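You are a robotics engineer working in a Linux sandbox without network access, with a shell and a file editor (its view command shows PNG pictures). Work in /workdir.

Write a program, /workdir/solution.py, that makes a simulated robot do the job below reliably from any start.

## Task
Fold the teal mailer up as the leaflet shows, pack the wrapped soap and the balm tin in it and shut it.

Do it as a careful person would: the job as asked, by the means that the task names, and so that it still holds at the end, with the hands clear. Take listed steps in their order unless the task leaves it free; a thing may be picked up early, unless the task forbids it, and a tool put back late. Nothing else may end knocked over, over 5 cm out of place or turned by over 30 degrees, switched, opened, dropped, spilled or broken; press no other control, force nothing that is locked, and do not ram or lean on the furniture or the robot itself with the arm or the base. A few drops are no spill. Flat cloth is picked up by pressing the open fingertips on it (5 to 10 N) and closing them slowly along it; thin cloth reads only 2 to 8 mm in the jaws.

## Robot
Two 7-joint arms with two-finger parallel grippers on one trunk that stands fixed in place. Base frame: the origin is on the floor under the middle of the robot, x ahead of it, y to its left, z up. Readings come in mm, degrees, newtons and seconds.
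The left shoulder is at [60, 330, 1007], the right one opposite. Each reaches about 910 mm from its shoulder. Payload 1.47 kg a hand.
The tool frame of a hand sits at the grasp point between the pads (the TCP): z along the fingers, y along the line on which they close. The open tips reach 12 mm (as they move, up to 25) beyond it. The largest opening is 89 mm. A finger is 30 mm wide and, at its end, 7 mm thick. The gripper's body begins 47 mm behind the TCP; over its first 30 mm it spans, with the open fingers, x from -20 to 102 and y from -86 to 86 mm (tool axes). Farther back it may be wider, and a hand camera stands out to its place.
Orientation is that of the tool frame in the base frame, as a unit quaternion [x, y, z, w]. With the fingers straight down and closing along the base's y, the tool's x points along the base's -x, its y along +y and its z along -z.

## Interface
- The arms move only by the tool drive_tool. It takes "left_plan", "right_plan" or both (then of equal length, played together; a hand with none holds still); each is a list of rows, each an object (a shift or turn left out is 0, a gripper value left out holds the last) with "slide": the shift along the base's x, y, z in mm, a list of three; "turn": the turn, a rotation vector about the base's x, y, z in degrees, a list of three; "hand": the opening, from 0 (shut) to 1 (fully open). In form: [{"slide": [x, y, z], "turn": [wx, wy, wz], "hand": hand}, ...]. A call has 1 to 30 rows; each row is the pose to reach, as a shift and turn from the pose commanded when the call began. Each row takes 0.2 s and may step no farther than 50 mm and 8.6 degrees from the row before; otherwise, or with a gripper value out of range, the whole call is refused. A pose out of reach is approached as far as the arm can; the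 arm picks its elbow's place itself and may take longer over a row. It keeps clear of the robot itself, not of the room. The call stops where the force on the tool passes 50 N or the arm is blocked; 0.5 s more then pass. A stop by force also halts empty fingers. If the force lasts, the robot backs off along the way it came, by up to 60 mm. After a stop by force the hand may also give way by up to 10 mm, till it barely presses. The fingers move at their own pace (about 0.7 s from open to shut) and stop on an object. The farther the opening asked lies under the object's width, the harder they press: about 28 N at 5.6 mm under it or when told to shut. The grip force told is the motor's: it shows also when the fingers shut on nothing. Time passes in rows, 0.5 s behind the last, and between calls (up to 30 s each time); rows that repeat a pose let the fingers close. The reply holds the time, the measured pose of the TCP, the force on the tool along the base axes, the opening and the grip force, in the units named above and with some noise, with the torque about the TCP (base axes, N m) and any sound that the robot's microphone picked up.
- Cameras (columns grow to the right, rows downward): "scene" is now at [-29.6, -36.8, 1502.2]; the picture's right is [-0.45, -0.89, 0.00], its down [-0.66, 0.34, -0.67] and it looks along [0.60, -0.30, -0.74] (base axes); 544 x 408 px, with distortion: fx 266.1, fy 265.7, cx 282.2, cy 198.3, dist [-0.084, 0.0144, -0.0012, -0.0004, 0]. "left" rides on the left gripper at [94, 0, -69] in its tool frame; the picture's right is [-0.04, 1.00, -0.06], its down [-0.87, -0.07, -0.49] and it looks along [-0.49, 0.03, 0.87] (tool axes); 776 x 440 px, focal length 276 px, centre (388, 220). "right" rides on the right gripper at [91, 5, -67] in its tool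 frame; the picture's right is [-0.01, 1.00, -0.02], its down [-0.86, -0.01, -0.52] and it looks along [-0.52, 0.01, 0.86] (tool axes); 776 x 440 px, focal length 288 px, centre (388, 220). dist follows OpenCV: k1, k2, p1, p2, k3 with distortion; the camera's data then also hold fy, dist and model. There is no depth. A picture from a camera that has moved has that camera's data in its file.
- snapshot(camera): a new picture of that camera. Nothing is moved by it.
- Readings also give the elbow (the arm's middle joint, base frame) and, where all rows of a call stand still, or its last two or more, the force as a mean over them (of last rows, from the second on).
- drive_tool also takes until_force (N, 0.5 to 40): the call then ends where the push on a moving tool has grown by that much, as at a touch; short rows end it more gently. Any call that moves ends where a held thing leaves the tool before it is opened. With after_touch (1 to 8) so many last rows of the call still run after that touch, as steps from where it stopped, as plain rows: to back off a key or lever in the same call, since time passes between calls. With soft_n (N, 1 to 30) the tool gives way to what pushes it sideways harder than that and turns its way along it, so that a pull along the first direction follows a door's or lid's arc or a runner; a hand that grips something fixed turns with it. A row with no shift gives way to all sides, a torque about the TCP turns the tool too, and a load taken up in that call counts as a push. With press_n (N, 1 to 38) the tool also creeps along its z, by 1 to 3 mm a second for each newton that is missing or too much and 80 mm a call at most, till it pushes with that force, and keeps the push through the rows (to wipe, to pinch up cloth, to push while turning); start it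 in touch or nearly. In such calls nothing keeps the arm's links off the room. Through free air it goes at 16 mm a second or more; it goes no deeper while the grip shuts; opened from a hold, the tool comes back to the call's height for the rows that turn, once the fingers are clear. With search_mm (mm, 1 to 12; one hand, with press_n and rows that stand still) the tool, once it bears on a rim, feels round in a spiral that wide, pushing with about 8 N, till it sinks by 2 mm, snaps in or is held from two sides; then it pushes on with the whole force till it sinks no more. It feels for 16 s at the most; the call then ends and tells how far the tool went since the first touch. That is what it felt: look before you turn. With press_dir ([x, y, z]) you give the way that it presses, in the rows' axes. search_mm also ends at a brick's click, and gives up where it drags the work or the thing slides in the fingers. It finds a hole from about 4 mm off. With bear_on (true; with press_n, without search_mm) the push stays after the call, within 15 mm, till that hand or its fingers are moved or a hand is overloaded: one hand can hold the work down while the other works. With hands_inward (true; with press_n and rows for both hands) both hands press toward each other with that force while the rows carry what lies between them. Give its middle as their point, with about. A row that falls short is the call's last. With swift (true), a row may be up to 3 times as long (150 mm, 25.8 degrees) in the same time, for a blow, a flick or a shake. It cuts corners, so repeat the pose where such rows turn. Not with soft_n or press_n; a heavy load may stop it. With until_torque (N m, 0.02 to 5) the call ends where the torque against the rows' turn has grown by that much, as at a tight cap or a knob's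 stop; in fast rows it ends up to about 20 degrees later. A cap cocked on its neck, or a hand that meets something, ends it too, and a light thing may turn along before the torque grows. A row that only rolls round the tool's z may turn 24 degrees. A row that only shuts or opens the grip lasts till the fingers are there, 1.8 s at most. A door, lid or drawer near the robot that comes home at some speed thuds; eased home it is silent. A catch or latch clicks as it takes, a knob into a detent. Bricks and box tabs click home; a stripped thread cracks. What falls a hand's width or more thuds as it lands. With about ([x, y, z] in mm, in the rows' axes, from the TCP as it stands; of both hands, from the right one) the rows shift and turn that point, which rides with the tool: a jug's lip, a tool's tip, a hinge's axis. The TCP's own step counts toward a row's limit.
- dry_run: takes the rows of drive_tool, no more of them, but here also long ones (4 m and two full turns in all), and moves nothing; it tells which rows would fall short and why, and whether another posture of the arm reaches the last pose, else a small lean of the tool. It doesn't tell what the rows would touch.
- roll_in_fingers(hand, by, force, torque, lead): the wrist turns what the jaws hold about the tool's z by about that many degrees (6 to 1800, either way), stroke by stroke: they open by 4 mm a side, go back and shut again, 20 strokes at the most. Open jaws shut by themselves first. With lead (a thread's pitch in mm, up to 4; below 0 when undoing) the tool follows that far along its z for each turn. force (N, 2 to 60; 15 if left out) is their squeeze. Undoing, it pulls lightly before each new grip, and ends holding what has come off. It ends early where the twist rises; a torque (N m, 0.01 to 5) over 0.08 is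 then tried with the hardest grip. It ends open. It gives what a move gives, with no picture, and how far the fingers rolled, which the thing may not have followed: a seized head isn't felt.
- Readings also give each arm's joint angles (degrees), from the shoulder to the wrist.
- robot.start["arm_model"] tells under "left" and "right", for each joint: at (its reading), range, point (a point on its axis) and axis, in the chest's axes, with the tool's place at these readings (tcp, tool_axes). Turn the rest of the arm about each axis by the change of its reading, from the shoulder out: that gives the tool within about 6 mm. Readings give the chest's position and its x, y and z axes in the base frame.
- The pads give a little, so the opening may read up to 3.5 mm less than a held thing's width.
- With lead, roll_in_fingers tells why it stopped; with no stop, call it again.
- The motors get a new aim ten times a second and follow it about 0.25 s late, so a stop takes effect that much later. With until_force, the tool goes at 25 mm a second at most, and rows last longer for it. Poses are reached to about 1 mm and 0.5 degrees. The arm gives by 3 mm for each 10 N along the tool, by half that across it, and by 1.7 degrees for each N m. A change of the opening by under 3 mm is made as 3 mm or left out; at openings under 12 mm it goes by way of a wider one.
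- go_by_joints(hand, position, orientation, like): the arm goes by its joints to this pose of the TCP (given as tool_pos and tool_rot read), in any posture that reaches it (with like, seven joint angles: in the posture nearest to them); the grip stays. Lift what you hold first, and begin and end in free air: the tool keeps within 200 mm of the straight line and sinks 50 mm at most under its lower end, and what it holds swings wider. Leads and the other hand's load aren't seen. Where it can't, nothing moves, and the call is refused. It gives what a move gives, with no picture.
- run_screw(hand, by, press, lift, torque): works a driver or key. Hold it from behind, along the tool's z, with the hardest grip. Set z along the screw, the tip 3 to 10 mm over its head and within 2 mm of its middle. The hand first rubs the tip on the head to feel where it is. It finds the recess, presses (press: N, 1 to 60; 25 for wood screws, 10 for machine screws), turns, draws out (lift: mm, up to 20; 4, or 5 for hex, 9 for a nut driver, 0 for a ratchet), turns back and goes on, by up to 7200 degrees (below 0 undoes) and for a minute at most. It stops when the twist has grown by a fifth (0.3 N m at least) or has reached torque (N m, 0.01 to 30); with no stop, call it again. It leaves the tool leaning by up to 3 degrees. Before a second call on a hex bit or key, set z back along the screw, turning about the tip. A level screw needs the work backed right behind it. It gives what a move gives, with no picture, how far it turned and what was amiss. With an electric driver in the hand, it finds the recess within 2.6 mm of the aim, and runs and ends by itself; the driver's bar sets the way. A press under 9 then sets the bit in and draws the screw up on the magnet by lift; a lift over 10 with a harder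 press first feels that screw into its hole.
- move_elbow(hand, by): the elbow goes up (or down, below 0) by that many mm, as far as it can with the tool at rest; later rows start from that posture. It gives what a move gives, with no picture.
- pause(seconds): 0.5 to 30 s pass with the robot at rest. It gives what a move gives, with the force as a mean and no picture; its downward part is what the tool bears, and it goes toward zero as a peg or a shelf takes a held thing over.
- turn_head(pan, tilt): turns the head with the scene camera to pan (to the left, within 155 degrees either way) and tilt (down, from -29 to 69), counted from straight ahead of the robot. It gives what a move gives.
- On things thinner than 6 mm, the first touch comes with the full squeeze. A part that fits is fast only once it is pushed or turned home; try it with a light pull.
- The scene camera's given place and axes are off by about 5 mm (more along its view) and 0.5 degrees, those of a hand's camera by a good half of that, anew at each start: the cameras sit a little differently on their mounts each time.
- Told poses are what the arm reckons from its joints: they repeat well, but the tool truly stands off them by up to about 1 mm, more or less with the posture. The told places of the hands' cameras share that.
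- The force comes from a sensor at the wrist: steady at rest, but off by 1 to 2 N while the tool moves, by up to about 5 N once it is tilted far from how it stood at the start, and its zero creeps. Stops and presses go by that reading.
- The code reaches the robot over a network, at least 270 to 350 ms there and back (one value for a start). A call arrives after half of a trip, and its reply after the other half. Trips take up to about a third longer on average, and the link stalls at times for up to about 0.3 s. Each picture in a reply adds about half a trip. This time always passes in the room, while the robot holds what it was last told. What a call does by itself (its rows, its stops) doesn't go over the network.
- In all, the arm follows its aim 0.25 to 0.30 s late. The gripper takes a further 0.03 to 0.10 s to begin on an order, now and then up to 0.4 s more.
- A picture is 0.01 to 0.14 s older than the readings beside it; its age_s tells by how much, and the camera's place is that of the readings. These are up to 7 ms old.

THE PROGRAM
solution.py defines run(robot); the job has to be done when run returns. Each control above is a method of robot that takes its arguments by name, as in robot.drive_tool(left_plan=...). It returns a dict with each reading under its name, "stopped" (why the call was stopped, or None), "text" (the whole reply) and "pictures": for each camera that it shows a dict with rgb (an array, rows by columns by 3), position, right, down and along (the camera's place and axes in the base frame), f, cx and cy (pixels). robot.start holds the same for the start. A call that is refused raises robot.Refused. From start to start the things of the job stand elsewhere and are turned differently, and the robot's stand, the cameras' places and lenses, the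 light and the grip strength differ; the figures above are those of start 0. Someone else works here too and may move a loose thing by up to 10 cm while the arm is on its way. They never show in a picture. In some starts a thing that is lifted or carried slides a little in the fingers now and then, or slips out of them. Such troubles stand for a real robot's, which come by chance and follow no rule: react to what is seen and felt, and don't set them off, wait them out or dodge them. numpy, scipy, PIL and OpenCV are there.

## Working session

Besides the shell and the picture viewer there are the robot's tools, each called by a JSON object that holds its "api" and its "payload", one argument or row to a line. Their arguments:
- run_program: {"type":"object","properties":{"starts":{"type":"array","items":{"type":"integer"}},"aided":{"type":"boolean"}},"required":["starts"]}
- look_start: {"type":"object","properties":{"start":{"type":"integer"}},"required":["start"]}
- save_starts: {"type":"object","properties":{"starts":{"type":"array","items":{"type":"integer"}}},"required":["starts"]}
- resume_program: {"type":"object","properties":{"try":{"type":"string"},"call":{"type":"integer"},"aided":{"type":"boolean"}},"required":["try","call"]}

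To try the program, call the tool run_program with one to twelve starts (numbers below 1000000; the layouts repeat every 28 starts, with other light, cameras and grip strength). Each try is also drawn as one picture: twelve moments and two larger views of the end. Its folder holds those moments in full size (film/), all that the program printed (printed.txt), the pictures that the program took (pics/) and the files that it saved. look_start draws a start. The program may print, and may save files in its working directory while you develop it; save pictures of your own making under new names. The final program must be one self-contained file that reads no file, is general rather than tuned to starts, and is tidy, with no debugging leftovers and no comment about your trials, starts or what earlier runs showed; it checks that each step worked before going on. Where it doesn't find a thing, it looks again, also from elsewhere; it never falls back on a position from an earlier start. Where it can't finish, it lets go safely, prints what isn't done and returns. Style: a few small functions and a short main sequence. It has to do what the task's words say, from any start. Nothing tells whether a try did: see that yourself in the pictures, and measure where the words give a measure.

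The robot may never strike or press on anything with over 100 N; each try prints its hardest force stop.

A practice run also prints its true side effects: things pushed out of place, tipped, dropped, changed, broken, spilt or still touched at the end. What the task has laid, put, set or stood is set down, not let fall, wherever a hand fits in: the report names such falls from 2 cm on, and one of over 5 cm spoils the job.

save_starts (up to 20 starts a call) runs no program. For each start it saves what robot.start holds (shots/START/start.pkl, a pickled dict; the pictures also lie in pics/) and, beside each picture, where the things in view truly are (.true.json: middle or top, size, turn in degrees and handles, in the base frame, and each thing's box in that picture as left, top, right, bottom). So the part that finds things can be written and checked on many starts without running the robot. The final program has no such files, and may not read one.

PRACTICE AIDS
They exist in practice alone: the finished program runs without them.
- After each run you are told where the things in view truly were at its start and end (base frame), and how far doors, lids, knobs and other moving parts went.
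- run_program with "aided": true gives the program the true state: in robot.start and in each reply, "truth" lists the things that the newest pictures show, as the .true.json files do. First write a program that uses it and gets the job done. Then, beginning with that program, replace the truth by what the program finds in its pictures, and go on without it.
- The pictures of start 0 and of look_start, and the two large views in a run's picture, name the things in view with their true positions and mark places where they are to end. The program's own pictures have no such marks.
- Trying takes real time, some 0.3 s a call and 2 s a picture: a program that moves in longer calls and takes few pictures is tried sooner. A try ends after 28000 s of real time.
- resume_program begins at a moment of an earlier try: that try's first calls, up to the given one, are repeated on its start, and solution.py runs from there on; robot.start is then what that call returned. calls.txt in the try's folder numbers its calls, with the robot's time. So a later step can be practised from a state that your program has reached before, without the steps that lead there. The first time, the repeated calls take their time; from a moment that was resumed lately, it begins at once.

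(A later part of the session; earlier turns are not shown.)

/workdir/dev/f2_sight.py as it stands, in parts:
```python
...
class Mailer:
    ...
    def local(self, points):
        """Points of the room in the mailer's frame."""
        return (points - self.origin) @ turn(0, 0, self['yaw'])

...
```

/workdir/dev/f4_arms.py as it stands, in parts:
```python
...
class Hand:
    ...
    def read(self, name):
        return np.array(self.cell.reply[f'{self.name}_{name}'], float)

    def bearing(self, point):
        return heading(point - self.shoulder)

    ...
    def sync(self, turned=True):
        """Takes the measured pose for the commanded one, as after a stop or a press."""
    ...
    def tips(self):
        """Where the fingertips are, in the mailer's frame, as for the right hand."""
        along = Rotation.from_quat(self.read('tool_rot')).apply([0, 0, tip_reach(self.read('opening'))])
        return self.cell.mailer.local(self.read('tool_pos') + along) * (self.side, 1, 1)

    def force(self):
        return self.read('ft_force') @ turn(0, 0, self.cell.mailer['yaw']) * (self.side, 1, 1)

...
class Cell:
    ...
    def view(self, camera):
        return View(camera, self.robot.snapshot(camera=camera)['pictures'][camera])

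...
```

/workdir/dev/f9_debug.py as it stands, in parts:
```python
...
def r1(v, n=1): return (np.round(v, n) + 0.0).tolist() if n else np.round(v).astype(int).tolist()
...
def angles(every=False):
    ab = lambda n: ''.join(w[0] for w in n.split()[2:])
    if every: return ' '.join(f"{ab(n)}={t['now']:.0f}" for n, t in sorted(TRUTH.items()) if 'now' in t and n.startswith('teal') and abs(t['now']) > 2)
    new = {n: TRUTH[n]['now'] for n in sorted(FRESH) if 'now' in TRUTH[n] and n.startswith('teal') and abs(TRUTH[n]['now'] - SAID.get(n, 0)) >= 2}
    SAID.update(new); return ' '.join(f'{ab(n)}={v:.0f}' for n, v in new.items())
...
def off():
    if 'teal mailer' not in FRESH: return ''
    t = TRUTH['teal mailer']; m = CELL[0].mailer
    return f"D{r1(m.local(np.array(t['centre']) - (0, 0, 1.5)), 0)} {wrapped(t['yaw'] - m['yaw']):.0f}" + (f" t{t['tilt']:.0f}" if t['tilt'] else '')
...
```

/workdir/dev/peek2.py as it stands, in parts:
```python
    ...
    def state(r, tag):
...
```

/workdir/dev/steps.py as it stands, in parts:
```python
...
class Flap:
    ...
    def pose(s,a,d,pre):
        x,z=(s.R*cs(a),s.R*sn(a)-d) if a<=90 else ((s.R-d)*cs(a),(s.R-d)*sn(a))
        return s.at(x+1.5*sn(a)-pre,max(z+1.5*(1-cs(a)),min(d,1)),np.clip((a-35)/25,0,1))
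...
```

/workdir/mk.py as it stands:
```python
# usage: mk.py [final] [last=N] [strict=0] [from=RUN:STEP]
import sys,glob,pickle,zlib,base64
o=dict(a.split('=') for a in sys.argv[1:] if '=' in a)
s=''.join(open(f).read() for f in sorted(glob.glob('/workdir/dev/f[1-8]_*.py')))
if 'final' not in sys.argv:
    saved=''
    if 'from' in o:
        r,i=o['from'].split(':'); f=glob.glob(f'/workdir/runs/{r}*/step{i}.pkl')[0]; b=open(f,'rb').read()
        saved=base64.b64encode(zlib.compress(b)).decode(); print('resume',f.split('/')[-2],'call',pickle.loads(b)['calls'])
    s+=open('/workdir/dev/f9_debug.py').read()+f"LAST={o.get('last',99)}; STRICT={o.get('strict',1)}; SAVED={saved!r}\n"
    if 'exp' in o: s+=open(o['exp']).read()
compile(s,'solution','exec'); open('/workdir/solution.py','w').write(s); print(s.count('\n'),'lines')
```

View /tmp/v.png

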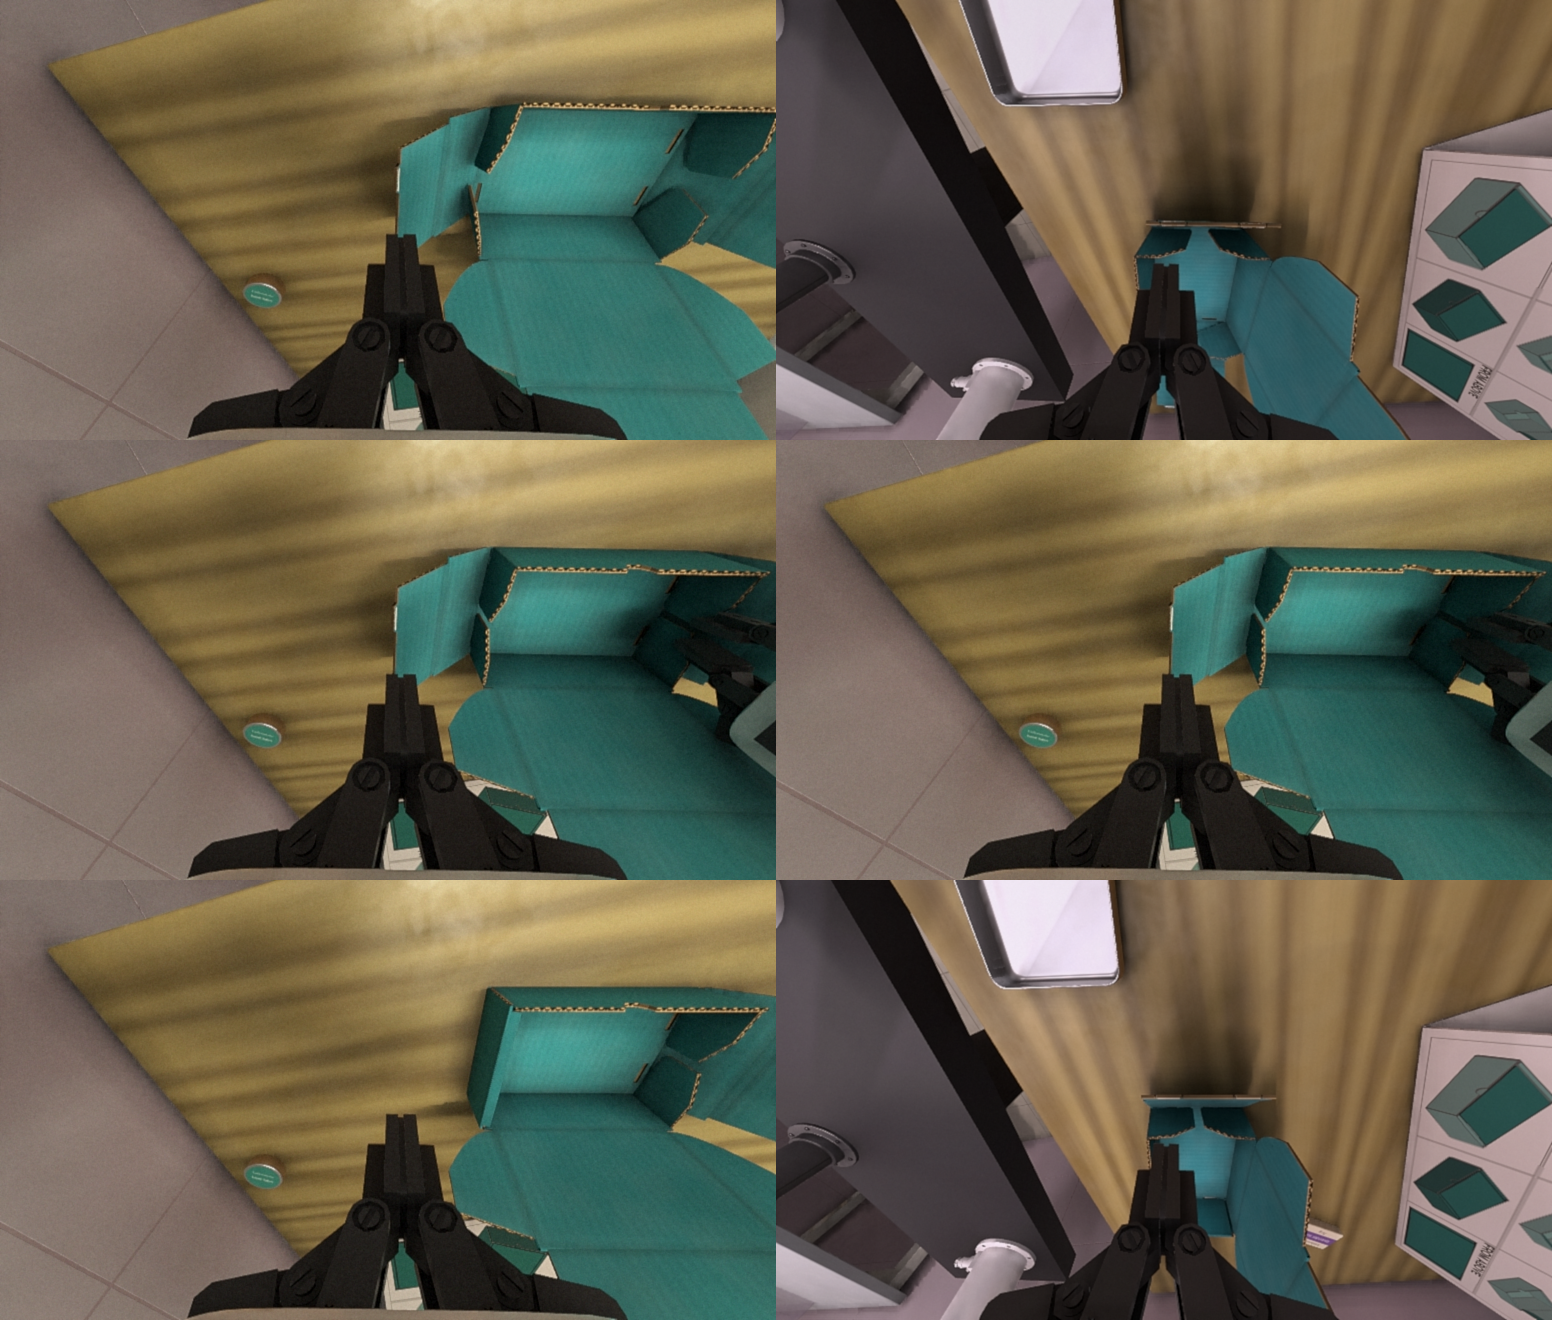

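```bash
cd /workdir && sed -n 575,865p solution.py; cat dev/f9_debug.py
```

```text
WIDEST = 88.8
OUTWARD, BACKWARD, FORWARD = 0, 90, 270  # where the camera stands, in the mailer's frame
DOWN = [0, 0, -1]


def tip_reach(opening):
    """How far the fingertips reach beyond the TCP."""
    return np.sqrt(55 ** 2 - (opening / 2 - 8.95) ** 2) - 30


def tool_pose(pose):
    axes = turn(-pose[5], pose[4], 0) @ turn(0, 0, pose[3]) @ turn(180, 0, 0)
    return pose[:3] - axes[:, 2] * tip_reach(pose[6]), axes


def raised(pose, by):
    return pose + (0, 0, by, 0, 0, 0, 0)


def opened(pose, opening):
    return np.r_[pose[:6], opening]


def hand_outline(pose):
    """Points on the outside of a hand, slab by slab from the fingertips to the wrist."""
    jaw = pose[6] / 2
    slabs = [(-15, 15, jaw + 7, 0), (-15, 15, jaw + 13, 12), (-20, 20, jaw + 34, 55), (78, 105, 25, 78),
             (30, 105, 25, 112), (-37, 37, 50, 105), (-60, 0, 12, 145), (-40, 40, 40, 200), (-45, 45, 45, 300)]
    points = [grid(np.linspace(x0, x1, 5), np.linspace(-y, y, 7), -behind) for x0, x1, y, behind in slabs]
    return pose[:3] + np.reshape(points, (-1, 3)) @ tool_pose(pose)[1].T


class Chain:
    """The joints of one arm."""

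    def __init__(self, start, side):
        model, chest = start['arm_model'][HAND[side]], np.array(start['chest position'])
        self.side, self.rest, self.limits = side, np.array(model['at']), np.array(model['range'])
        self.points, self.axes = chest + model['point'], unit(np.array(model['axis']))
        self.tcp, self.tool_axes = chest + model['tcp'], np.array(model['tool_axes']).T

    def forward(self, joints):
        """The tool's place and axes, and each joint's place and axis."""
        rotation, shift, points, axes = np.eye(3), np.zeros(3), [], []
        for point, axis, angle in zip(self.points, self.axes, joints - self.rest):
            points.append(rotation @ point + shift)
            axes.append(rotation @ axis)
            bend = turn(*axis * angle)
            rotation, shift = rotation @ bend, shift + rotation @ (point - bend @ point)
        return rotation @ self.tcp + shift, rotation @ self.tool_axes, np.array(points), np.array(axes)

    def solve(self, pose):
        """Joint angles for a pose, with the elbow up, and by how much they miss it."""
        place, tool_axes = tool_pose(pose)
        bearing = heading(place - self.points[0])
        joints = np.array([self.side * bearing, 10, 0, 110, 0, 60, self.side * (bearing - pose[3])])
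        for tidying in [0.3] * 30 + [0] * 8:
            tcp, now, points, axes = self.forward(joints)
            miss = np.r_[(place - tcp) / 300, Rotation.from_matrix(tool_axes @ now.T).as_rotvec()]
            slopes = np.vstack([np.cross(axes, tcp - points).T / 300, axes.T])
            change = slopes.T @ np.linalg.solve(slopes @ slopes.T + 1e-3 * np.eye(6), miss)
            twist = np.radians(joints) * (0, 0, 1, 0, 0.3, 0, 0.05)
            change -= tidying * (twist - np.linalg.pinv(slopes) @ slopes @ twist)
            joints = np.clip(joints + np.degrees(change) / max(1, np.abs(change).max() / 0.4),
                             self.limits[:, 0] + (2, 2, 2, 33, 2, 2, 2), self.limits[:, 1] - 2)
        return joints, 300 * np.linalg.norm(miss)

    def at_ease(self, pose):
        """Whether the arm reaches a pose without folding up, swinging its elbow out or twisting its forearm."""
        joints, miss = self.solve(pose)
        return miss < 3 and abs(joints[2]) < 20 and joints[3] < 172 and abs(joints[4]) < 50


class Hand:
    """One hand: the pose last commanded, what it holds, and its moves."""

    def __init__(self, cell, side):
        self.cell, self.side, self.name = cell, side, HAND[side]
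        self.chain = Chain(cell.robot.start, side)
        self.shoulder = self.chain.points[0]
        self.holding = None
        self.pose = np.r_[0, 0, 0, self.bearing(self.read('tool_pos')), 0, 0, self.read('opening')]
        self.sync()

    def read(self, name):
        return np.array(self.cell.reply[f'{self.name}_{name}'], float)

    def bearing(self, point):
        return heading(point - self.shoulder)

    def reach(self, point):
        return np.linalg.norm((point - self.shoulder)[:2])

    def sync(self, turned=True):
        """Takes the measured pose for the commanded one, as after a stop or a press."""
        if turned:
            axes = Rotation.from_quat(self.read('tool_rot')).as_matrix()
            lean = -unit(axes[:2, 2]) * np.degrees(np.arcsin(np.linalg.norm(axes[:2, 2])))
            camera = wrapped(heading(turn(lean[1], -lean[0], 0) @ axes[:, 0]), self.pose[3])
            self.pose = np.r_[self.pose[:3], camera, lean, self.pose[6]]
        self.pose = self.pose + np.r_[self.read('tool_pos') - tool_pose(self.pose)[0], 0, 0, 0, 0]

    def at(self, x, y, z, camera, lean=(0, 0), opening=0):
        """A pose given in the mailer's frame, as for the right hand."""
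        mailer = self.cell.mailer
        axes = turn(0, 0, mailer['yaw']) * (self.side, 1, 1)
        camera = mailer['yaw'] + 90 + self.side * (camera - 90)
        return np.r_[mailer.origin + axes @ (x, y, z), camera, axes[:2, :2] @ lean, opening]

    def tips(self):
        """Where the fingertips are, in the mailer's frame, as for the right hand."""
        along = Rotation.from_quat(self.read('tool_rot')).apply([0, 0, tip_reach(self.read('opening'))])
        return self.cell.mailer.local(self.read('tool_pos') + along) * (self.side, 1, 1)

    def force(self):
        return self.read('ft_force') @ turn(0, 0, self.cell.mailer['yaw']) * (self.side, 1, 1)

    def check_grip(self):
        """Notices when what the fingers held is gone."""
        if self.holding not in (None, 'down') and abs(self.read('opening') - self.pose[6]) < 1.4:
            lost, self.holding = self.holding, None
            self.cell.note_lift(0)
            raise Slipped(f'the {self.name} hand has no grip on the {lost}')

    def go(self, *poses, **options):
        return self.cell.drive({self: poses}, **options)

    def stay(self, rows, **options):
        self.go(*[self.pose] * rows, **options)

    def grip(self, opening):
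        self.go(*[opened(self.pose, opening)] * 4)
        return self.read('opening')

    def touch(self, depth, force=3):
        """Goes down gently; tells whether it met something."""
        return self.go(raised(self.pose, -depth), step=1, until_force=force)

    def rise(self, height):
        self.go(raised(self.pose, max(0, self.cell.mailer['z'] + height - self.pose[2])))
        self.sync()

    def travel(self, pose, height):
        """Goes up, over and down to a pose in free air."""
        if self.pose[2] < self.cell.mailer['z'] + height - 5:
            self.rise(height)
        above = raised(pose, max(0, self.cell.mailer['z'] + height - pose[2]))
        self.go(above, above, pose, pose)
        self.sync()

    def swing(self, pose):
        """Goes to a pose by the joints, which also brings the elbow up; the grip stays."""
        pose = opened(pose, self.pose[6])
        place, axes = tool_pose(pose)
        self.cell.reply = self.cell.robot.go_by_joints(
            hand=self.name, position=place.tolist(), orientation=Rotation.from_matrix(axes).as_quat().tolist(),
            like=self.chain.solve(pose)[0].tolist())
        self.pose = pose
        self.sync()
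        self.check_grip()
        if self.cell.reply['stopped']:
            self.cell.hard_stops += 1
            raise Failed(self.cell.reply['stopped'])

    def beside_box(self, x, z, camera):
        """A pose to wait in, as far to the front as it takes to keep off the big things on the table."""
        poses = [self.at(x, y, z, camera) for y in range(-30, -131, -20)]
        return next((pose for pose in poses if self.cell.table.room(hand_outline(pose)).min() > 15), poses[0])

    def park(self, camera=None, height=172):
        """Goes to wait beside the box, shuts the empty fingers there and turns the camera if asked."""
        if not self.holding and self.read('opening') > self.pose[6] + 5:  # a flap is caught between them
            self.grip(min(self.read('opening') + 40, WIDEST))
        pose = self.beside_box(175, height - self.cell.lift, camera or OUTWARD)
        bearing = self.bearing(pose[:3])
        pose[:3] += turn(0, 0, bearing) @ (max(0, 380 - self.reach(pose[:3])), 0, 0)
        pose[3] = np.clip(pose[3], bearing - 160, bearing + 160)
        self.travel(np.r_[pose[:3], self.pose[3], 0, 0, self.pose[6]], min(height, 110) - self.cell.lift)
        if self.pose[6] and not self.holding:
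            self.grip(0)
        if camera is not None:
            self.swing(pose)


def rows_along(paths, step):
    """Cuts the hands' paths into rows short enough for drive_tool."""
    rows = [np.array([hand.pose for hand in paths])]
    for poses in zip(*paths.values()):
        start, change = rows[-1], np.array(poses) - rows[-1]
        shifts = np.linalg.norm(change[:, :3], axis=1) / step
        turns = (np.abs(change[:, 3]) + np.linalg.norm(change[:, 4:6], axis=1)) / 8
        count = int(np.ceil(max(1, *shifts, *turns)))
        rows += [start + change * (i + 1) / count for i in range(count)]
    return np.array(rows[1:])


def plan_for(hand, poses):
    """The rows of drive_tool that take a hand through these poses."""
    start, start_axes = tool_pose(hand.pose)
    plan = []
    for before, pose in zip([hand.pose, *poses], poses):
        place, axes = tool_pose(pose)
        plan.append({'slide': (place - start).tolist(),
                     'turn': Rotation.from_matrix(axes @ start_axes.T).as_rotvec(degrees=True).tolist()})
        if abs(pose[6] - before[6]) > 1e-6:
            plan[-1]['hand'] = float(np.clip(pose[6] / WIDEST, 0, 1))
    return plan


class Cell:
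    """The robot together with what it knows of the table and the mailer."""

    def __init__(self, robot):
        self.robot, self.reply = robot, robot.start
        self.mailer, self.table = Mailer(), Table()
        self.hands = {side: Hand(self, side) for side in HAND}
        self.shoulders = {side: hand.shoulder for side, hand in self.hands.items()}
        self.lead = RIGHT  # the side of the hand that is nearer to the work
        self.station = None  # the x, y and yaw at which both hands work best on the box
        self.lift = 0
        self.clicks = self.hard_stops = 0
        self.curled = set()  # the sides whose inner wall has been tipped over

    def drive(self, paths, step=30, **options):
        """Takes one hand or both through lists of poses; tells whether a touch ended the move."""
        rows = rows_along(paths, step)
        while len(rows):
            plans = {f'{hand.name}_plan': plan_for(hand, rows[:30, i]) for i, hand in enumerate(paths)}
            self.reply = self.robot.drive_tool(**plans, **options)
            stopped, text = self.reply['stopped'], self.reply['text']
            self.clicks += sum(line.count('click') for line in text.splitlines() if line.startswith('heard'))
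            for hand, pose in zip(paths, rows[:30][-1]):
                hand.pose = pose
                if stopped or 'press_n' in options:
                    hand.sync(turned=False)
            for hand in self.hands.values():
                hand.check_grip()
            if not stopped:
                rows = rows[30:]
            elif 'left the tool' in stopped:  # only a flap that the fingers were pushing
                rows = rows[min(len(rows) - 1, int(re.search(r'in row (\d+)', text).group(1))):]
                for hand in paths:
                    hand.pose = hand.pose if hand.holding else opened(hand.pose, hand.read('opening'))
                rows = rows_along(dict(zip(paths, rows.swapaxes(0, 1))), step)
            elif 'until_force' in options and 'blocked' not in stopped:
                return True
            else:
                self.hard_stops += 1
                raise Failed(stopped)
        return False

    def note_lift(self, height):
        """Notes that the box is now at this height above the table."""
        self.mailer.state['z'] += height - self.lift
        self.lift = height

    def wait(self, seconds):
        self.reply = self.robot.pause(seconds=seconds)

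    def view(self, camera):
        return View(camera, self.robot.snapshot(camera=camera)['pictures'][camera])

    def look(self, *creases):
        """Finds the mailer again. Each crease comes with the angles that it may have by now."""
        mailer = self.mailer
        views = [self.view('scene')] + [self.view(hand.name) for hand in self.hands.values() if hand.holding != 'down']
        for name, angles in creases:
            mailer.expect(name, angles[0], 8)
        for name, angles in creases:
            mailer.gauge(views, name, angles)
        for name in PANELS:
            if name != 'floor' and mailer.doubt(name) > 0.02:
                mailer.expect(name, mailer[name], max(3, mailer.doubt(name)))
        for name, doubt in (('x', 10), ('y', 10), ('yaw', 4)):
            mailer.expect(name, mailer[name], doubt)
        state, spread = dict(mailer.state), mailer.spread.copy()
        for turned in (0, 12, 48):
            if turned:
                mailer.search(views, mailer['yaw'] + np.arange(-turned, turned + 1, 12))
            if mailer.fit(views):
                return views
            mailer.state, mailer.spread = dict(state), spread.copy()
        raise Failed('the mailer is not where or how it should be')


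# ---------------------------------------------------------------- laying the flat card ready

def standby_pose(hand, from_wall=150):
    """A place above the hand's side of the flat card, from which its camera looks down on it."""
    mailer, table = hand.cell.mailer, hand.cell.table


# ================================================================ DEV ONLY
import pickle, sys, traceback, base64, zlib
LOG = open('log.txt', 'w'); TRUTH = {}; FRESH = set(); CALLS = [0]; CELL = [None]
def log(*a, show=False):
    s = ' '.join(str(x) for x in a).replace(', ', ','); LOG.write(s + '\n'); LOG.flush()
    if show: print(s)
def r1(v, n=1): return (np.round(v, n) + 0.0).tolist() if n else np.round(v).astype(int).tolist()
def note(r):
    FRESH.clear(); tr = r.get('truth') or []
    for t in (tr.get('things', []) if isinstance(tr, dict) else tr): TRUTH[t['name']] = t; FRESH.add(t['name'])
SAID = {}
def angles(every=False):
    ab = lambda n: ''.join(w[0] for w in n.split()[2:])
    if every: return ' '.join(f"{ab(n)}={t['now']:.0f}" for n, t in sorted(TRUTH.items()) if 'now' in t and n.startswith('teal') and abs(t['now']) > 2)
    new = {n: TRUTH[n]['now'] for n in sorted(FRESH) if 'now' in TRUTH[n] and n.startswith('teal') and abs(TRUTH[n]['now'] - SAID.get(n, 0)) >= 2}
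    SAID.update(new); return ' '.join(f'{ab(n)}={v:.0f}' for n, v in new.items())
TN = {'front': 'front wall', 'back': 'back wall', 'lid': 'lid', 'tuck': 'tuck flap', 'outer': 'outer wall', 'top': 'wall top', 'inner': 'inner wall', 'wing': 'lid wing'}
def wrong():
    m = CELL[0].mailer; out = []
    for k in PANELS:
        n = 'teal mailer ' + (TN.get(k, k) if isinstance(k, str) else HAND[k[1]] + ' ' + TN.get(k[0], k[0]))
        if n in FRESH and abs(TRUTH[n]['now'] - m[k]) > 7: out.append(f"{''.join(w[0] for w in n.split()[2:])}:{m[k]:.0f}/{TRUTH[n]['now']:.0f}")
    return ' '.join(out)
def off():
    if 'teal mailer' not in FRESH: return ''
    t = TRUTH['teal mailer']; m = CELL[0].mailer
    return f"D{r1(m.local(np.array(t['centre']) - (0, 0, 1.5)), 0)} {wrapped(t['yaw'] - m['yaw']):.0f}" + (f" t{t['tilt']:.0f}" if t['tilt'] else '')
class Spy:
    def __init__(s, robot): s.r = robot; s.start = robot.start; s.Refused = robot.Refused; note(robot.start)
    def __getattr__(s, name):
        def call(**kw):
            r = getattr(s.r, name)(**kw); CALLS[0] += 1; note(r); c = CELL[0]
            if name == 'snapshot' or c is None: return r
            c.reply = r
            fs = [f for f in traceback.extract_stack() if f.name not in ('call', 'drive', 'go', 'stay', 'wait')]
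            where = '/'.join(f'{f.name}:{f.lineno}' if i else f.name for i, f in enumerate(fs[-2:]))
            odd = [l for l in r['text'].split('\n') if not l.startswith(('left_', 'right_', 'chest', 'head', 'clock', 'left joints', 'right joints', 'stops so far', 'hardest press')) and 'changed by as much' not in l and 'push stays' not in l] + [l for l in r['text'].split('\n') if l.startswith('heard')]
            hs = [h for h in c.hands.values() if h.name + '_plan' in kw or kw.get('hand') == h.name]
            log(f"#{CALLS[0]} {r['clock']:.0f}s {where}", *[f"{h.name[0]}{r1(h.tips())} F{r1(h.force())} o{h.read('opening'):.0f} q{r1(h.read('joint angles'), 0)}" for h in hs], *[f'H{r1(h.force(), 0)}' for h in c.hands.values() if h.holding and h not in hs or name == 'pause' and np.linalg.norm(h.force()) > 1.5], angles(), off())
            if odd and 'went by' not in odd[0]: log(f'  !#{CALLS[0]} {where}', ' | '.join(dict.fromkeys(odd))[:170], show=not odd[0].startswith('heard: click') and not ('left the tool' in odd[0] and where.startswith(('slide', 'raise_back', 'checked/tuck_in'))))
            return r
        return call
_look = Cell.look
def look(self, *creases):
    pickle.dump((self.mailer.state, self.mailer.spread, creases, {h.name: h.holding for h in self.hands.values()}), open(f'look{CALLS[0]:03d}.pkl', 'wb'))
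    n = CALLS[0]
    try:
        views = None; views = _look(self, *creases); return views
    finally:
        m = self.mailer
        log(f'  look{n}', r1([m['x'], m['y'], m['z'], m['yaw']]), wrong(), f'c{m.conflict(views):.2f}' if views else 'LOST', '|', angles(bool(creases) and creases[0][1] == (45, 25, 90)), off())
Cell.look = look
_view = Cell.view
def view(self, camera):
    old = set(FRESH) if camera != 'scene' else set(); v = _view(self, camera); FRESH.update(old); return v
Cell.view = view
def run(robot):
    spy = Spy(robot); first = 0
    if SAVED:
        S = pickle.loads(zlib.decompress(base64.b64decode(SAVED))); first = S['index']; CALLS[0] = S['calls']
        spy.start = {**S['start'], **spy.pause(seconds=0.5)}
    cell = CELL[0] = Cell(spy)
    if SAVED:
        cell.mailer.state, cell.mailer.spread = S['mailer']; cell.lift = S['lift']; cell.lead = S.get('lead'); cell.station = S.get('station') or station_near(cell.mailer.origin, cell.shoulders)
        cell.table.__dict__.update(S['table']); t = cell.table; t.big = cKDTree(t.spots[ndimage.binary_opening(~t.bare & (t.inside(t.spots).min(0) > 20), np.ones((27, 27)))][:, :2]); cell.table.goods = {n: Item(*i) for n, i in S['goods'].items()}
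        for k, h in cell.hands.items(): h.pose, h.holding = S['hands'][k]
    if SAVED and not any(h.holding for h in cell.hands.values()): cell.look()
    if 'experiment' in globals() and not experiment(cell): return
    for i, (what, step, *arguments) in enumerate(steps(cell)):
        if i < first: continue
        pickle.dump(dict(index=i, calls=CALLS[0], start={k: spy.start[k] for k in ('arm_model', 'chest position')}, mailer=(cell.mailer.state, cell.mailer.spread), lift=cell.lift, lead=cell.lead, station=cell.station,
                         table={k: v for k, v in cell.table.__dict__.items() if k not in ('spots', 'goods', 'big')}, goods={n: tuple(v) for n, v in cell.table.goods.items()},
                         hands={k: (h.pose, h.holding) for k, h in cell.hands.items()}), open(f'step{i}.pkl', 'wb'))
        if i >= LAST: break
        log(f'== {i} {what} call {CALLS[0]}')
        def checked(*a):
            ok = step(*a)
            if not ok: log(f'CHECK FAILED {i} {what} #{CALLS[0]}', angles(True), off(), show=True)
            return ok
        checked.__name__ = f'{i} {step.__name__}'
        if STRICT:
            try: ok = checked(cell, *arguments)
            except (Failed, robot.Refused) as e: log(f'FAILED {i} {what} #{CALLS[0]}', str(e)[:150], show=True); ok = False
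        else: ok = attempt(cell, checked, *arguments)
        if not ok: break
    else: i = 'ALL'
    log('END', i, f'#{CALLS[0]}', angles(True), off(), show=True)
```

```bash
cd /workdir && cat dev/x_hold.py; echo -----; cat dev/x_curl.py; echo -----; for d in runs/099_* runs/100_*; do awk -v d=$d '{dt=$2-p; p=$2; if(dt>16) printf "%s:%s:%.0f ", $1,$4,dt} END{print d}' $d/calls.txt; done; sed -n 1,175p solution.py
```

```text
def adopt(cell):
    for cam in ('scene', 'left', 'right'): cell.view(cam)
    t = TRUTH['teal mailer']; m = cell.mailer
    m.state.update(x=t['centre'][0], y=t['centre'][1], z=t['centre'][2] - 1.8, yaw=t['yaw'])
    for camera, size in (('scene', 1), ('left', 0.6), ('right', 0.6)):
        for i in range(6): m.expect((camera, i), 0, size * (5 if i < 3 else 0.5))
    for h in cell.hands.values():
        h.pose[6] = h.read('opening'); h.pose[3] = h.bearing(h.read('tool_pos')) - h.side * h.read('joint angles')[6]; h.sync()
def experiment(cell):
    for h in cell.hands.values(): h.holding = None
    adopt(cell); m = cell.mailer; cell.lift = 0
    views = [cell.view(c) for c in ('scene', 'left', 'right')]
    for k in PANELS:
        n = 'teal mailer ' + (TN.get(k, k) if isinstance(k, str) else HAND[k[1]] + ' ' + TN.get(k[0], k[0]))
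        if k != 'floor': m.expect(k, TRUTH[n]['now'] if n in TRUTH else m[k], 1 if n in TRUTH else 8)
    for n in ('x', 'y', 'yaw'): m.expect(n, m[n], 0.4)
    print(m.fit(views), angles(True), off())
    if TRUTH['teal mailer right inner wall']['now'] > 20: cell.curled.add(RIGHT)
    return True
-----
def experiment(cell):
    for cam in ('scene', 'left', 'right'): cell.view(cam)
    t = TRUTH['teal mailer']; m = cell.mailer; cell.note_lift(0)
    m.state.update(x=t['centre'][0], y=t['centre'][1], yaw=t['yaw'])
    for h in cell.hands.values():
        h.pose[6] = h.read('opening'); h.pose[3] = h.bearing(h.read('tool_pos')) - h.side * h.read('joint angles')[6]; h.sync(); h.holding = None
    cell.hands[LEFT].holding = 'down'; cell.curled.add(RIGHT)
    w = cell.hands[RIGHT]; w.go(at_side_wall(w, 84, 10, 24), step=3); cell.wait(4)
    global roll_inner_wall
    real = roll_inner_wall; first = []
    def roll_inner_wall(hand, holder):
        if hand.side == LEFT and not first:
            first.append(1); at = partial(at_side_wall, hand)
            hand.go(*[at((x + 97) / 2, z, 97 - x) for x, z in map(on_inner_wall, range(105, 151, 15))], at(84, 10, 24), step=4); cell.wait(4)
            hand.grip(49); raise Failed('test')
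        real(hand, holder)
    w.grip(49)
    return True
-----
241:drive_tool:20 runs/099_start111
259:drive_tool:26 runs/099_start112
254:drive_tool:20 runs/099_start113
242:drive_tool:26 runs/099_start114
227:drive_tool:20 runs/099_start115
runs/099_start116
269:drive_tool:25 runs/099_start117
240:drive_tool:30 runs/099_start118
227:drive_tool:20 runs/099_start119
254:drive_tool:25 runs/099_start134
runs/100_start120
269:drive_tool:20 runs/100_start121
313:drive_tool:20 runs/100_start122
227:drive_tool:30 runs/100_start123
282:drive_tool:31 runs/100_start124
296:drive_tool:30 runs/100_start125
241:drive_tool:21 runs/100_start126
255:drive_tool:25 runs/100_start127
227:drive_tool:21 runs/100_start128
runs/100_start129
"""Folds the teal mailer, packs the soap and the balm tin in it and shuts it.

Lengths are in mm, angles in degrees. The mailer's own frame has its origin on the table under the
middle of the floor panel, X along the long side, Y towards the lid and z up. A side, or the hand
that works on it, is RIGHT (+1) or LEFT (-1); moves are written for the right one and mirrored.
"""
import itertools
import re
from collections import namedtuple
from contextlib import suppress
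from functools import partial

import cv2
import numpy as np
from scipy import ndimage, sparse
from scipy.sparse.csgraph import dijkstra
from scipy.spatial import cKDTree
from scipy.spatial.transform import Rotation

RIGHT, LEFT = 1, -1
HAND = {RIGHT: 'right', LEFT: 'left'}


class Failed(Exception):
    """A step could not be done."""


class Slipped(Failed):
    """What a hand held is gone."""


def cos(angle):
    return np.cos(np.radians(angle))


def sin(angle):
    return np.sin(np.radians(angle))


def heading(vectors):
    return np.degrees(np.arctan2(vectors[..., 1], vectors[..., 0]))


def wrapped(angle, near=0, period=360):
    return near + (angle - near + period / 2) % period - period / 2


def turn(x, y, z):
    """The matrix of a rotation vector."""
    return cv2.Rodrigues(np.radians([x, y, z]))[0]


def unit(vectors):
    return vectors / (np.linalg.norm(vectors, axis=-1, keepdims=True) + 1e-9)


def grid(xs, ys, z):
    """A table of points at one height: x runs down its rows, y along them."""
    return np.stack(np.meshgrid(xs, ys, [z], indexing='ij'), -1)[:, :, 0].astype(float)


# ---------------------------------------------------------------- the card

THICK = 3.0
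HALF_LENGTH, HALF_WIDTH, WALL, LID, TUCK = 93.0, 56.5, 58.8, 108.7, 53.0


def mirrored(half):
    return half + [(-x, y) for x, y in half[::-1]]


def die_cut():
    """For each panel: its parent, the way out from its crease, the crease's place and its outline."""
    panels = {
        'floor': (None, (0, 1), 0, mirrored([(93, -56.5), (93, 56.5)])),
        'front': ('floor', (0, -1), 56.5, mirrored([(4, -104.5), (9, -108.5), (11, -114.7), (90, -114.7), (90, -56.5)])),
        'back': ('floor', (0, 1), 56.5, mirrored([(90, 56.5), (90, 115.3)])),
        'lid': ('back', (0, 1), 115.3, mirrored([(82, 115.3), (82, 224)])),
        'tuck': ('lid', (0, 1), 224, mirrored([(77, 224), (77, 257), (74.3, 267), (67, 274.3), (57, 277)])),
    }
    for side in HAND:
        for name, parent, crease, outline in [
            ('front ear', 'front', 90, [(90, -60), (141.5, -60), (141.5, -97), (116, -111.5), (90, -112)]),
            ('back ear', 'back', 90, [(90, 60), (141.5, 60), (141.5, 97), (116, 111.5), (90, 112)]),
            ('outer', 'floor', 93, [(93, -57.5), (151.5, -57.5), (151.5, 57.5), (93, 57.5)]),
            ('top', ('outer', side), 151.5, [(151.5, -55), (158.5, -55), (158.5, 55), (151.5, 55)]),
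            ('inner', ('top', side), 158.5, [(158.5, -53), (215, -50), (215, 50), (158.5, 53)]),
            ('wing', 'lid', 82, [(82, 118), (89, 118.7), (99, 123), (111, 133), (121, 146), (132, 164), (132, 200), (82, 216)]),
        ]:
            panels[name, side] = (parent, (side, 0), crease, [(side * x, y) for x, y in outline])
    return panels


PANELS = die_cut()


def panel_chart():
    """A picture of the flat card, two cells to the mm, that holds the number of each panel."""
    chart = np.full((1200, 1200), 255, np.uint8)
    for number, (*_, outline) in enumerate(PANELS.values()):
        cv2.fillPoly(chart, [np.round((np.array(outline) + 300) * 2).astype(np.int32)], number)
    return chart


CHART = panel_chart()


def panel_at(points):
    cells = np.clip((points[..., :2] + 300) * 2 + 0.5, 0, 1199).astype(int)
    return CHART[cells[..., 1], cells[..., 0]]


def rim_samples(spacing=4):
    """Points along the outlines of the panels: the panel, the place, and the way out of the panel."""
    numbers, points, outward = [], [], []
    for number, (*_, outline) in enumerate(PANELS.values()):
        corners = np.c_[outline, np.zeros(len(outline))]
        for a, b in zip(corners, np.roll(corners, -1, 0)):
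            out = unit(np.cross(b - a, (0, 0, 1)))
            out *= -1 if panel_at((a + b) / 2 + 1.5 * out) == number else 1
            count = max(1, round(np.linalg.norm(b - a) / spacing))
            numbers += [number] * count
            points += [a + (b - a) * (i + 0.5) / count for i in range(count)]
            outward += [out] * count
    return np.array(numbers), np.array(points), np.array(outward)


def face_samples(spacing=16):
    """Points spread over the faces of the panels: the panel and the place."""
    line = np.arange(-280, 281, spacing)
    points = grid(line, line, THICK / 2).reshape(-1, 3)
    points = points[panel_at(points) < len(PANELS)]
    return panel_at(points), points


RIM, FACE = rim_samples(), face_samples()


def panel_frames(state):
    """The turns and shifts that take each panel from the flat card to its place in the room."""
    frames = {None: (turn(0, 0, state['yaw']), np.array([state['x'], state['y'], state['z']]))}
    for name, (parent, (out_x, out_y), crease, _) in PANELS.items():
        angle = state.get(name, 0)
        fold = turn(angle * out_y, -angle * out_x, 0)
        hinge = np.array([out_x * crease, out_y * crease, THICK / 2])
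        rotation, shift = frames[parent]
        frames[name] = rotation @ fold, shift + rotation @ (hinge - fold @ hinge)
    return [np.array([frames[name][part] for name in PANELS]) for part in (0, 1)]


def placed(frames, numbers, points):
    return np.einsum('nij,nj->ni', frames[0][numbers], points) + frames[1][numbers]


# ---------------------------------------------------------------- seeing the mailer

class View:
    """One picture, sorted into teal card and table top, with the data of its camera."""

    def __init__(self, camera, picture):
        self.camera, self.picture = camera, picture
        self.rgb = cv2.GaussianBlur(picture['rgb'].astype(np.float32), (0, 0), 0.8) + 4
        red, green, blue = cv2.split(self.rgb)
        self.hue = np.log(np.dstack([green / red, blue / red]))
        teal = (self.hue[..., 0] > 0.3) & (green > 22)
        wood = (self.hue[..., 0] < 0.05) & (self.hue[..., 1] < -0.22) & (red > 35)
        self.wood_hue = np.median(self.hue[wood], 0) if wood.any() else np.zeros(2, np.float32)
        tealness = green - red * np.exp(self.wood_hue[0])
        self.layers = np.dstack([teal, wood, tealness]).astype(np.float32)

    def frame(self, state):
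        """The turn and shift from the room to the camera, corrected for how it sits on its mount."""
        error = [state[self.camera, i] for i in range(6)]
        rotation = turn(*error[3:]) @ np.array([self.picture[axis] for axis in ('right', 'down', 'along')])
        return rotation, error[:3] - rotation @ self.picture['position']
```

```bash
cd /workdir && python3 mk.py final && cmp solution.py dev/final_099.py && echo "dev files = final_099"; python3 mk.py last=12 strict=0
```

```text
1669 lines
dev files = final_099
1759 lines
```

{"api": "run_program", "payload": {
  "starts": [123],
  "aided": true
}}

```text
start 123: the program ran to its end; ended at 716 s after 283 calls; force stops 0; side effects: gift box right side is still touched; gift box right inner is still touched; picture: runs/101_start123/film.png
truly, at the start (base frame, mm): teal mailer middle [416.0, -54.0, 749.0], turned -61.0 degrees; wrapped soap middle [678.0, -199.0, 756.0], turned 153.0 degrees; teal mailer inside top [420.0, -52.0, 750.0], turned -61.0 degrees; balm tin middle [646.0, -386.0, 757.0], turned 66.0 degrees; teal mailer right front ear middle [398.0, -196.0, 749.0], turned to -0.0 degrees (shut 90.0, open 0.0); teal mailer left outer wall middle [357.0, 53.0, 749.0], turned to -0.0 degrees (shut 90.0, open 0.0); teal mailer left wall top middle [341.0, 82.0, 749.0], turned to 0.0 degrees (shut 90.0, open 0.0); teal mailer left back ear middle [435.0, 87.0, 749.0], turned to 0.0 degrees (shut 90.0, open 0.0); teal mailer right inner wall middle [508.0, -219.0, 749.0], turned to 0.0 degrees (shut 90.0, open 0.0); teal mailer left inner wall middle [325.0, 110.0, 749.0], turned to 0.0 degrees (shut 90.0, open 0.0); teal mailer right wall top middle [492.0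, -191.0, 749.0], turned to 0.0 degrees (shut 90.0, open 0.0); teal mailer left front ear middle [287.0, 5.0, 749.0], turned to -0.0 degrees (shut 90.0, open 0.0); teal mailer back wall middle [492.0, -12.0, 749.0], turned to -0.0 degrees (shut 90.0, open 0.0); teal mailer right outer wall middle [476.0, -162.0, 749.0], turned to -0.0 degrees (shut 90.0, open 0.0); teal mailer front wall middle [341.0, -96.0, 749.0], turned to 0.0 degrees (shut 90.0, open 0.0); teal mailer left lid wing middle [516.0, 119.0, 749.0], turned to 0.0 degrees (shut 90.0, open 0.0)
truly, at the end (base frame, mm): teal mailer middle [473.0, -26.0, 749.0], turned -93.0 degrees; teal mailer inside top [477.0, -27.0, 750.0], turned -93.0 degrees; balm tin middle [646.0, -386.0, 757.0], turned 66.0 degrees; teal mailer right wall top middle [467.0, -116.0, 808.0], turned to 90.6 degrees (shut 90.0, open 0.0); teal mailer right inner wall middle [468.0, -113.0, 779.0], turned to 89.9 degrees (shut 90.0, open 0.0); teal mailer right outer wall middle [467.0, -120.0, 778.0], turned to 89.7 degrees (shut 90.0, open 0.0); teal mailer right front ear middle [436.0, -114.0, 777.0], turned to 89.5 degrees (shut 90.0, open 0.0); teal mailer right back ear middle [499.0, -118.0, 777.0], turned to 89.5 degrees (shut 90.0, open 0.0); teal mailer right lid wing middle [525.0, -133.0, 863.0], turned to 1.3 degrees (shut 90.0, open 0.0); teal mailer front wall middle [417.0, -23.0, 778.0], turned to 90.5 degrees (shut 90.0, open 0.0); teal mailer back wall middle [530.0, -30.0, 778.0], turned to 89.2 degrees (shut 90.0, open 0.0); teal mailer lid middle [532.0, -30.0, 863.0], turned to -1.4 degrees (shut 90.0, open 0.0); teal mailer left lid wing middle [538.0, 73.0, 863.0], turned to 0.0 degrees (shut 90.0,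 open 0.0); teal mailer left wall top middle [478.0, 64.0, 808.0], turned to 89.4 degrees (shut 90.0, open 0.0); teal mailer left inner wall middle [478.0, 60.0, 779.0], turned to 89.9 degrees (shut 90.0, open 0.0); teal mailer left front ear middle [447.0, 65.0, 777.0], turned to 89.5 degrees (shut 90.0, open 0.0)
truly, parts that move: teal mailer right front ear turns from 90 (shut) to 0 (open) degrees: -0 at the start, -7.4 to 132 on the way, 89.5 at the end; teal mailer left outer wall turns from 90 (shut) to 0 (open) degrees: -0 at the start, -0 to 94.2 on the way, 89.5 at the end; teal mailer left wall top turns from 90 (shut) to 0 (open) degrees: 0 at the start, -0.3 to 99.4 on the way, 89.4 at the end; teal mailer left back ear turns from 90 (shut) to 0 (open) degrees: 0 at the start, -5.4 to 133.1 on the way, 89.5 at the end; teal mailer right inner wall turns from 90 (shut) to 0 (open) degrees: 0 at the start, 0 to 108.7 on the way, 89.9 at the end; teal mailer left inner wall turns from 90 (shut) to 0 (open) degrees: 0 at the start, 0 to 107.9 on the way, 89.9 at the end; teal mailer right wall top turns from 90 (shut) to 0 (open) degrees: 0 at the start, 0 to 99.6 on the way, 90.6 at the end; teal mailer left front ear turns from 90 (shut) to 0 (open) degrees: -0 at the start, -7.4 to 138.3 on the way, 89.5 at the end
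END 12 #283 bw=89 fw=90 lbe=90 lfe=90 liw=90 low=90 lwt=89 rbe=90 rfe=90 riw=90 row=90 rwt=91 D[-2,-1,1] 1
```

```bash
cd /workdir && grep -A45 "== 10 " runs/101_start123/log.txt | sed 's/ q\[[^]]*\]//' | cut -c1-200; cat > dev/x_peek.py <<'E'
def adopt(cell):
    for cam in ('scene', 'left', 'right'): cell.view(cam)
    t = TRUTH['teal mailer']; m = cell.mailer
    m.state.update(x=t['centre'][0], y=t['centre'][1], z=t['centre'][2] - 1.8, yaw=t['yaw'])
    for h in cell.hands.values():
        h.pose[6] = h.read('opening'); h.pose[3] = h.bearing(h.read('tool_pos')) - h.side * h.read('joint angles')[6]; h.sync()
def experiment(cell):
    adopt(cell); cell.lift = 0
    print(angles(True), off())
    for n, t in TRUTH.items():
        if n.startswith('teal'): print(n[12:], r1(cell.mailer.local(np.array(t.get('centre', t.get('top'))))), t.get('now'), end='; ')
    for h in cell.hands.values(): print(h.name, r1(h.tips()), r1(h.force()), h.read('opening'))
    return False
E
python3 mk.py last=11 from=101_start123:10 exp=dev/x_peek.py
```

```text
== 10 lock the right inner wall call 211
#212 526s park/travel:723 l[175.9,-29.5,125.5] F[0.2,0.6,0.1] o0 H[0,0,0]  D[-1,0,-1] -0
#213 530s withdraw/let_go:1038 r[90.4,1.6,-25.4] F[0.2,-0.6,3.5] o3  D[-1,1,-46] -0
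#214 532s let_go/grip:707 r[90.8,1.2,20.4] F[0.3,-0.3,0.4] o22 rbe=79 rfe=79 D[-1,1,1] -0
#215 534s travel/rise:715 r[90.4,0.3,110.8] F[-0.2,-0.1,0.0] o22 rbe=74 rfe=77 D[-2,1,1] -0
#216 536s park/travel:723 r[175.1,-29.3,172.0] F[-0.3,0.0,0.5] o22 lbe=77 D[-2,1,1] -0
#217 538s park/grip:707 r[175.1,-29.8,171.8] F[-0.3,0.0,0.3] o0  D[-2,1,1] -0
#218 540s park/travel:723 l[175.1,-30.4,171.5] F[0.2,0.4,0.0] o0  D[-2,1,1] -0
#219 546s park/swing:730 l[174.8,-29.8,171.7] F[0.1,0.4,0.1] o0  D[-2,1,1] -0
#220 548s park/travel:723 r[175.1,-29.8,171.8] F[-0.1,0.2,0.5] o0  D[-2,1,1] -0
#221 549s park/swing:730 r[174.9,-29.4,172.0] F[-0.3,0.1,0.4] o0  D[-2,1,1] -0
  look221 [470.8,-28.6,746.5,-93.3] rbe:86/74 c0.11 |  D[-2,0,1] 0
#225 554s hold_upright/travel:723 l[98.7,-1.1,66.5] F[0.1,0.8,0.1] o50  D[-2,0,1] 0
#226 557s hold_upright/touch:712 l[98.7,-0.5,58.6] F[0.0,0.6,0.8] o50  D[-2,0,1] 0
#227 587s lock_side/hold_upright:990 l[89.0,0.5,46.0] F[1.4,-1.4,11.3] o11 bw=92 fw=92 lbe=89 lfe=90 l=-7 D[-2,0,1] 0
#228 589s lock_side/hold_upright:993 l[89.0,-1.2,48.0] F[-0.3,0.3,5.4] o22 bw=89 fw=89 l=-4 D[-2,0,1] 0
  look228 [470.3,-28.6,746.5,-93.1] fw:76/89 lfe:73/90 c0.07 |  D[-2,1,1] 0
  look230 [470.3,-28.6,746.5,-93.1] fw:76/89 lfe:73/90 c0.05 | bw=89 fw=89 lbe=89 lfe=90 low=52 lwt=4 l=-4 rbe=74 rfe=77 row=46 rwt=8 D[-2,1,1] 0
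#233 595s lock_side/tip_inner_wall:1234 r[242.5,-12.6,59.7] F[-0.2,0.3,0.3] o0 H[0,0,6]  D[-2,1,1] 0
#234 602s lock_side/tip_inner_wall:1236 r[121.0,-15.0,105.5] F[0.3,0.4,0.5] o0 H[0,0,6] rfe=88 row=78 D[-2,1,1] 0
#235 603s lock_side/tip_inner_wall:1236 r[117.1,-15.9,106.2] F[0.3,0.2,0.4] o0 H[0,0,6]  D[-2,1,1] 0
#236 608s lock_side/tip_inner_wall:1237 r[77.8,-12.9,67.3] F[0.1,0.0,2.4] o45 H[0,0,6] rbe=90 riw=12 row=90 rwt=73 D[-2,1,1] 0
#237 610s lock_side/roll_inner_wall:1252 r[74.6,-11.2,46.4] F[0.1,0.0,3.6] o45 H[0,0,6] rwt=99 D[-2,1,1] 0
#238 615s roll_inner_wall/rock_walls:1003 l[89.5,-0.7,48.3] F[0.4,-0.7,5.8] o22  D[-2,1,1] 0
#239 617s lock_side/roll_inner_wall:1254 r[81.0,-9.8,30.4] F[-1.9,-0.6,2.6] o32 H[0,-1,6] riw=45 D[-1,2,1] 0
#240 621s lock_side/roll_inner_wall:1256 r[89.5,-8.6,12.1] F[-0.9,0.5,5.0] o9 H[0,0,6] fw=91 lbe=86 lfe=87 low=50 riw=109 rwt=72 D[-2,2,1] 0
#241 622s lock_side/roll_inner_wall:1260 r[89.5,-9.3,12.6] F[-0.3,0.4,0.4] o12 H[0,0,5] riw=99 rwt=80 D[-2,2,1] 0
  !#241 lock_side/roll_inner_wall:1260 heard: click,click
#242 627s roll_inner_wall/rock_walls:1003 l[89.3,-1.1,48.2] F[0.2,-1.1,5.9] o22  D[-2,2,1] 0
#243 629s lock_side/roll_inner_wall:1262 r[89.3,-13.5,75.6] F[0.1,0.2,0.2] o26 H[0,0,6]  D[-2,2,1] 0
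#244 631s lock_side/roll_inner_wall:1263 r[87.1,-13.3,70.8] F[-0.2,0.3,0.6] o0 H[0,-1,6]  D[-2,2,1] 0
#245 634s lock_side/touch:712 r[86.9,-13.0,63.9] F[0.4,0.4,0.9] o0 H[0,0,1]  D[-2,2,1] 0
#246 636s checked/lock_side:1288 r[86.2,-13.0,63.4] F[0.8,-1.6,6.0] o0 H[0,0,2]  D[-2,2,1] 0
#247 638s checked/lock_side:1292 r[85.3,-12.9,62.2] F[2.9,-5.0,15.8] o0 H[0,1,2] riw=89 rwt=90 D[-2,2,1] 0
#248 639s travel/rise:715 r[86.6,-13.1,102.1] F[-0.2,0.1,0.4] o0 H[1,1,2]  D[-2,2,1] 0
#249 642s park/travel:723 r[175.7,-29.9,172.3] F[-0.4,0.5,0.4] o0 H[1,0,3]  D[-2,2,1] 0
== 11 lock the left inner wall call 249
#250 643s park/travel:723 r[174.6,-30.2,172.4] F[-0.1,0.1,0.4] o0 H[0,0,3]  D[-2,2,1] 0
#251 645s travel/rise:715 l[89.4,-1.0,113.2] F[0.1,0.2,0.1] o22 l=-2 D[-2,2,1] 0
#252 647s park/travel:723 l[174.8,-29.9,171.5] F[0.3,0.0,0.1] o22  D[-2,2,1] 0
#253 649s park/grip:707 l[174.8,-29.9,172.3] F[0.1,0.0,0.1] o0  D[-2,2,1] 0
#254 651s park/travel:723 r[174.7,-30.0,171.4] F[-0.3,0.3,0.6] o0  D[-2,2,1] 0
#255 652s park/swing:730 r[174.5,-30.1,172.3] F[-0.1,0.3,0.5] o0  D[-2,2,1] 0
#256 654s park/travel:723 l[174.8,-29.9,172.3] F[0.2,0.0,0.1] o0  D[-2,2,1] 0
#257 660s park/swing:730 l[175.0,-29.9,171.7] F[0.2,0.0,0.2] o0  D[-2,2,1] 0
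  look257 [473.2,-28.0,746.5,-93.3] lfe:73/87 lwt:12/4 c0.04 |  D[-1,-1,1] 0
resume 101_start123 call 211
1772 lines
```

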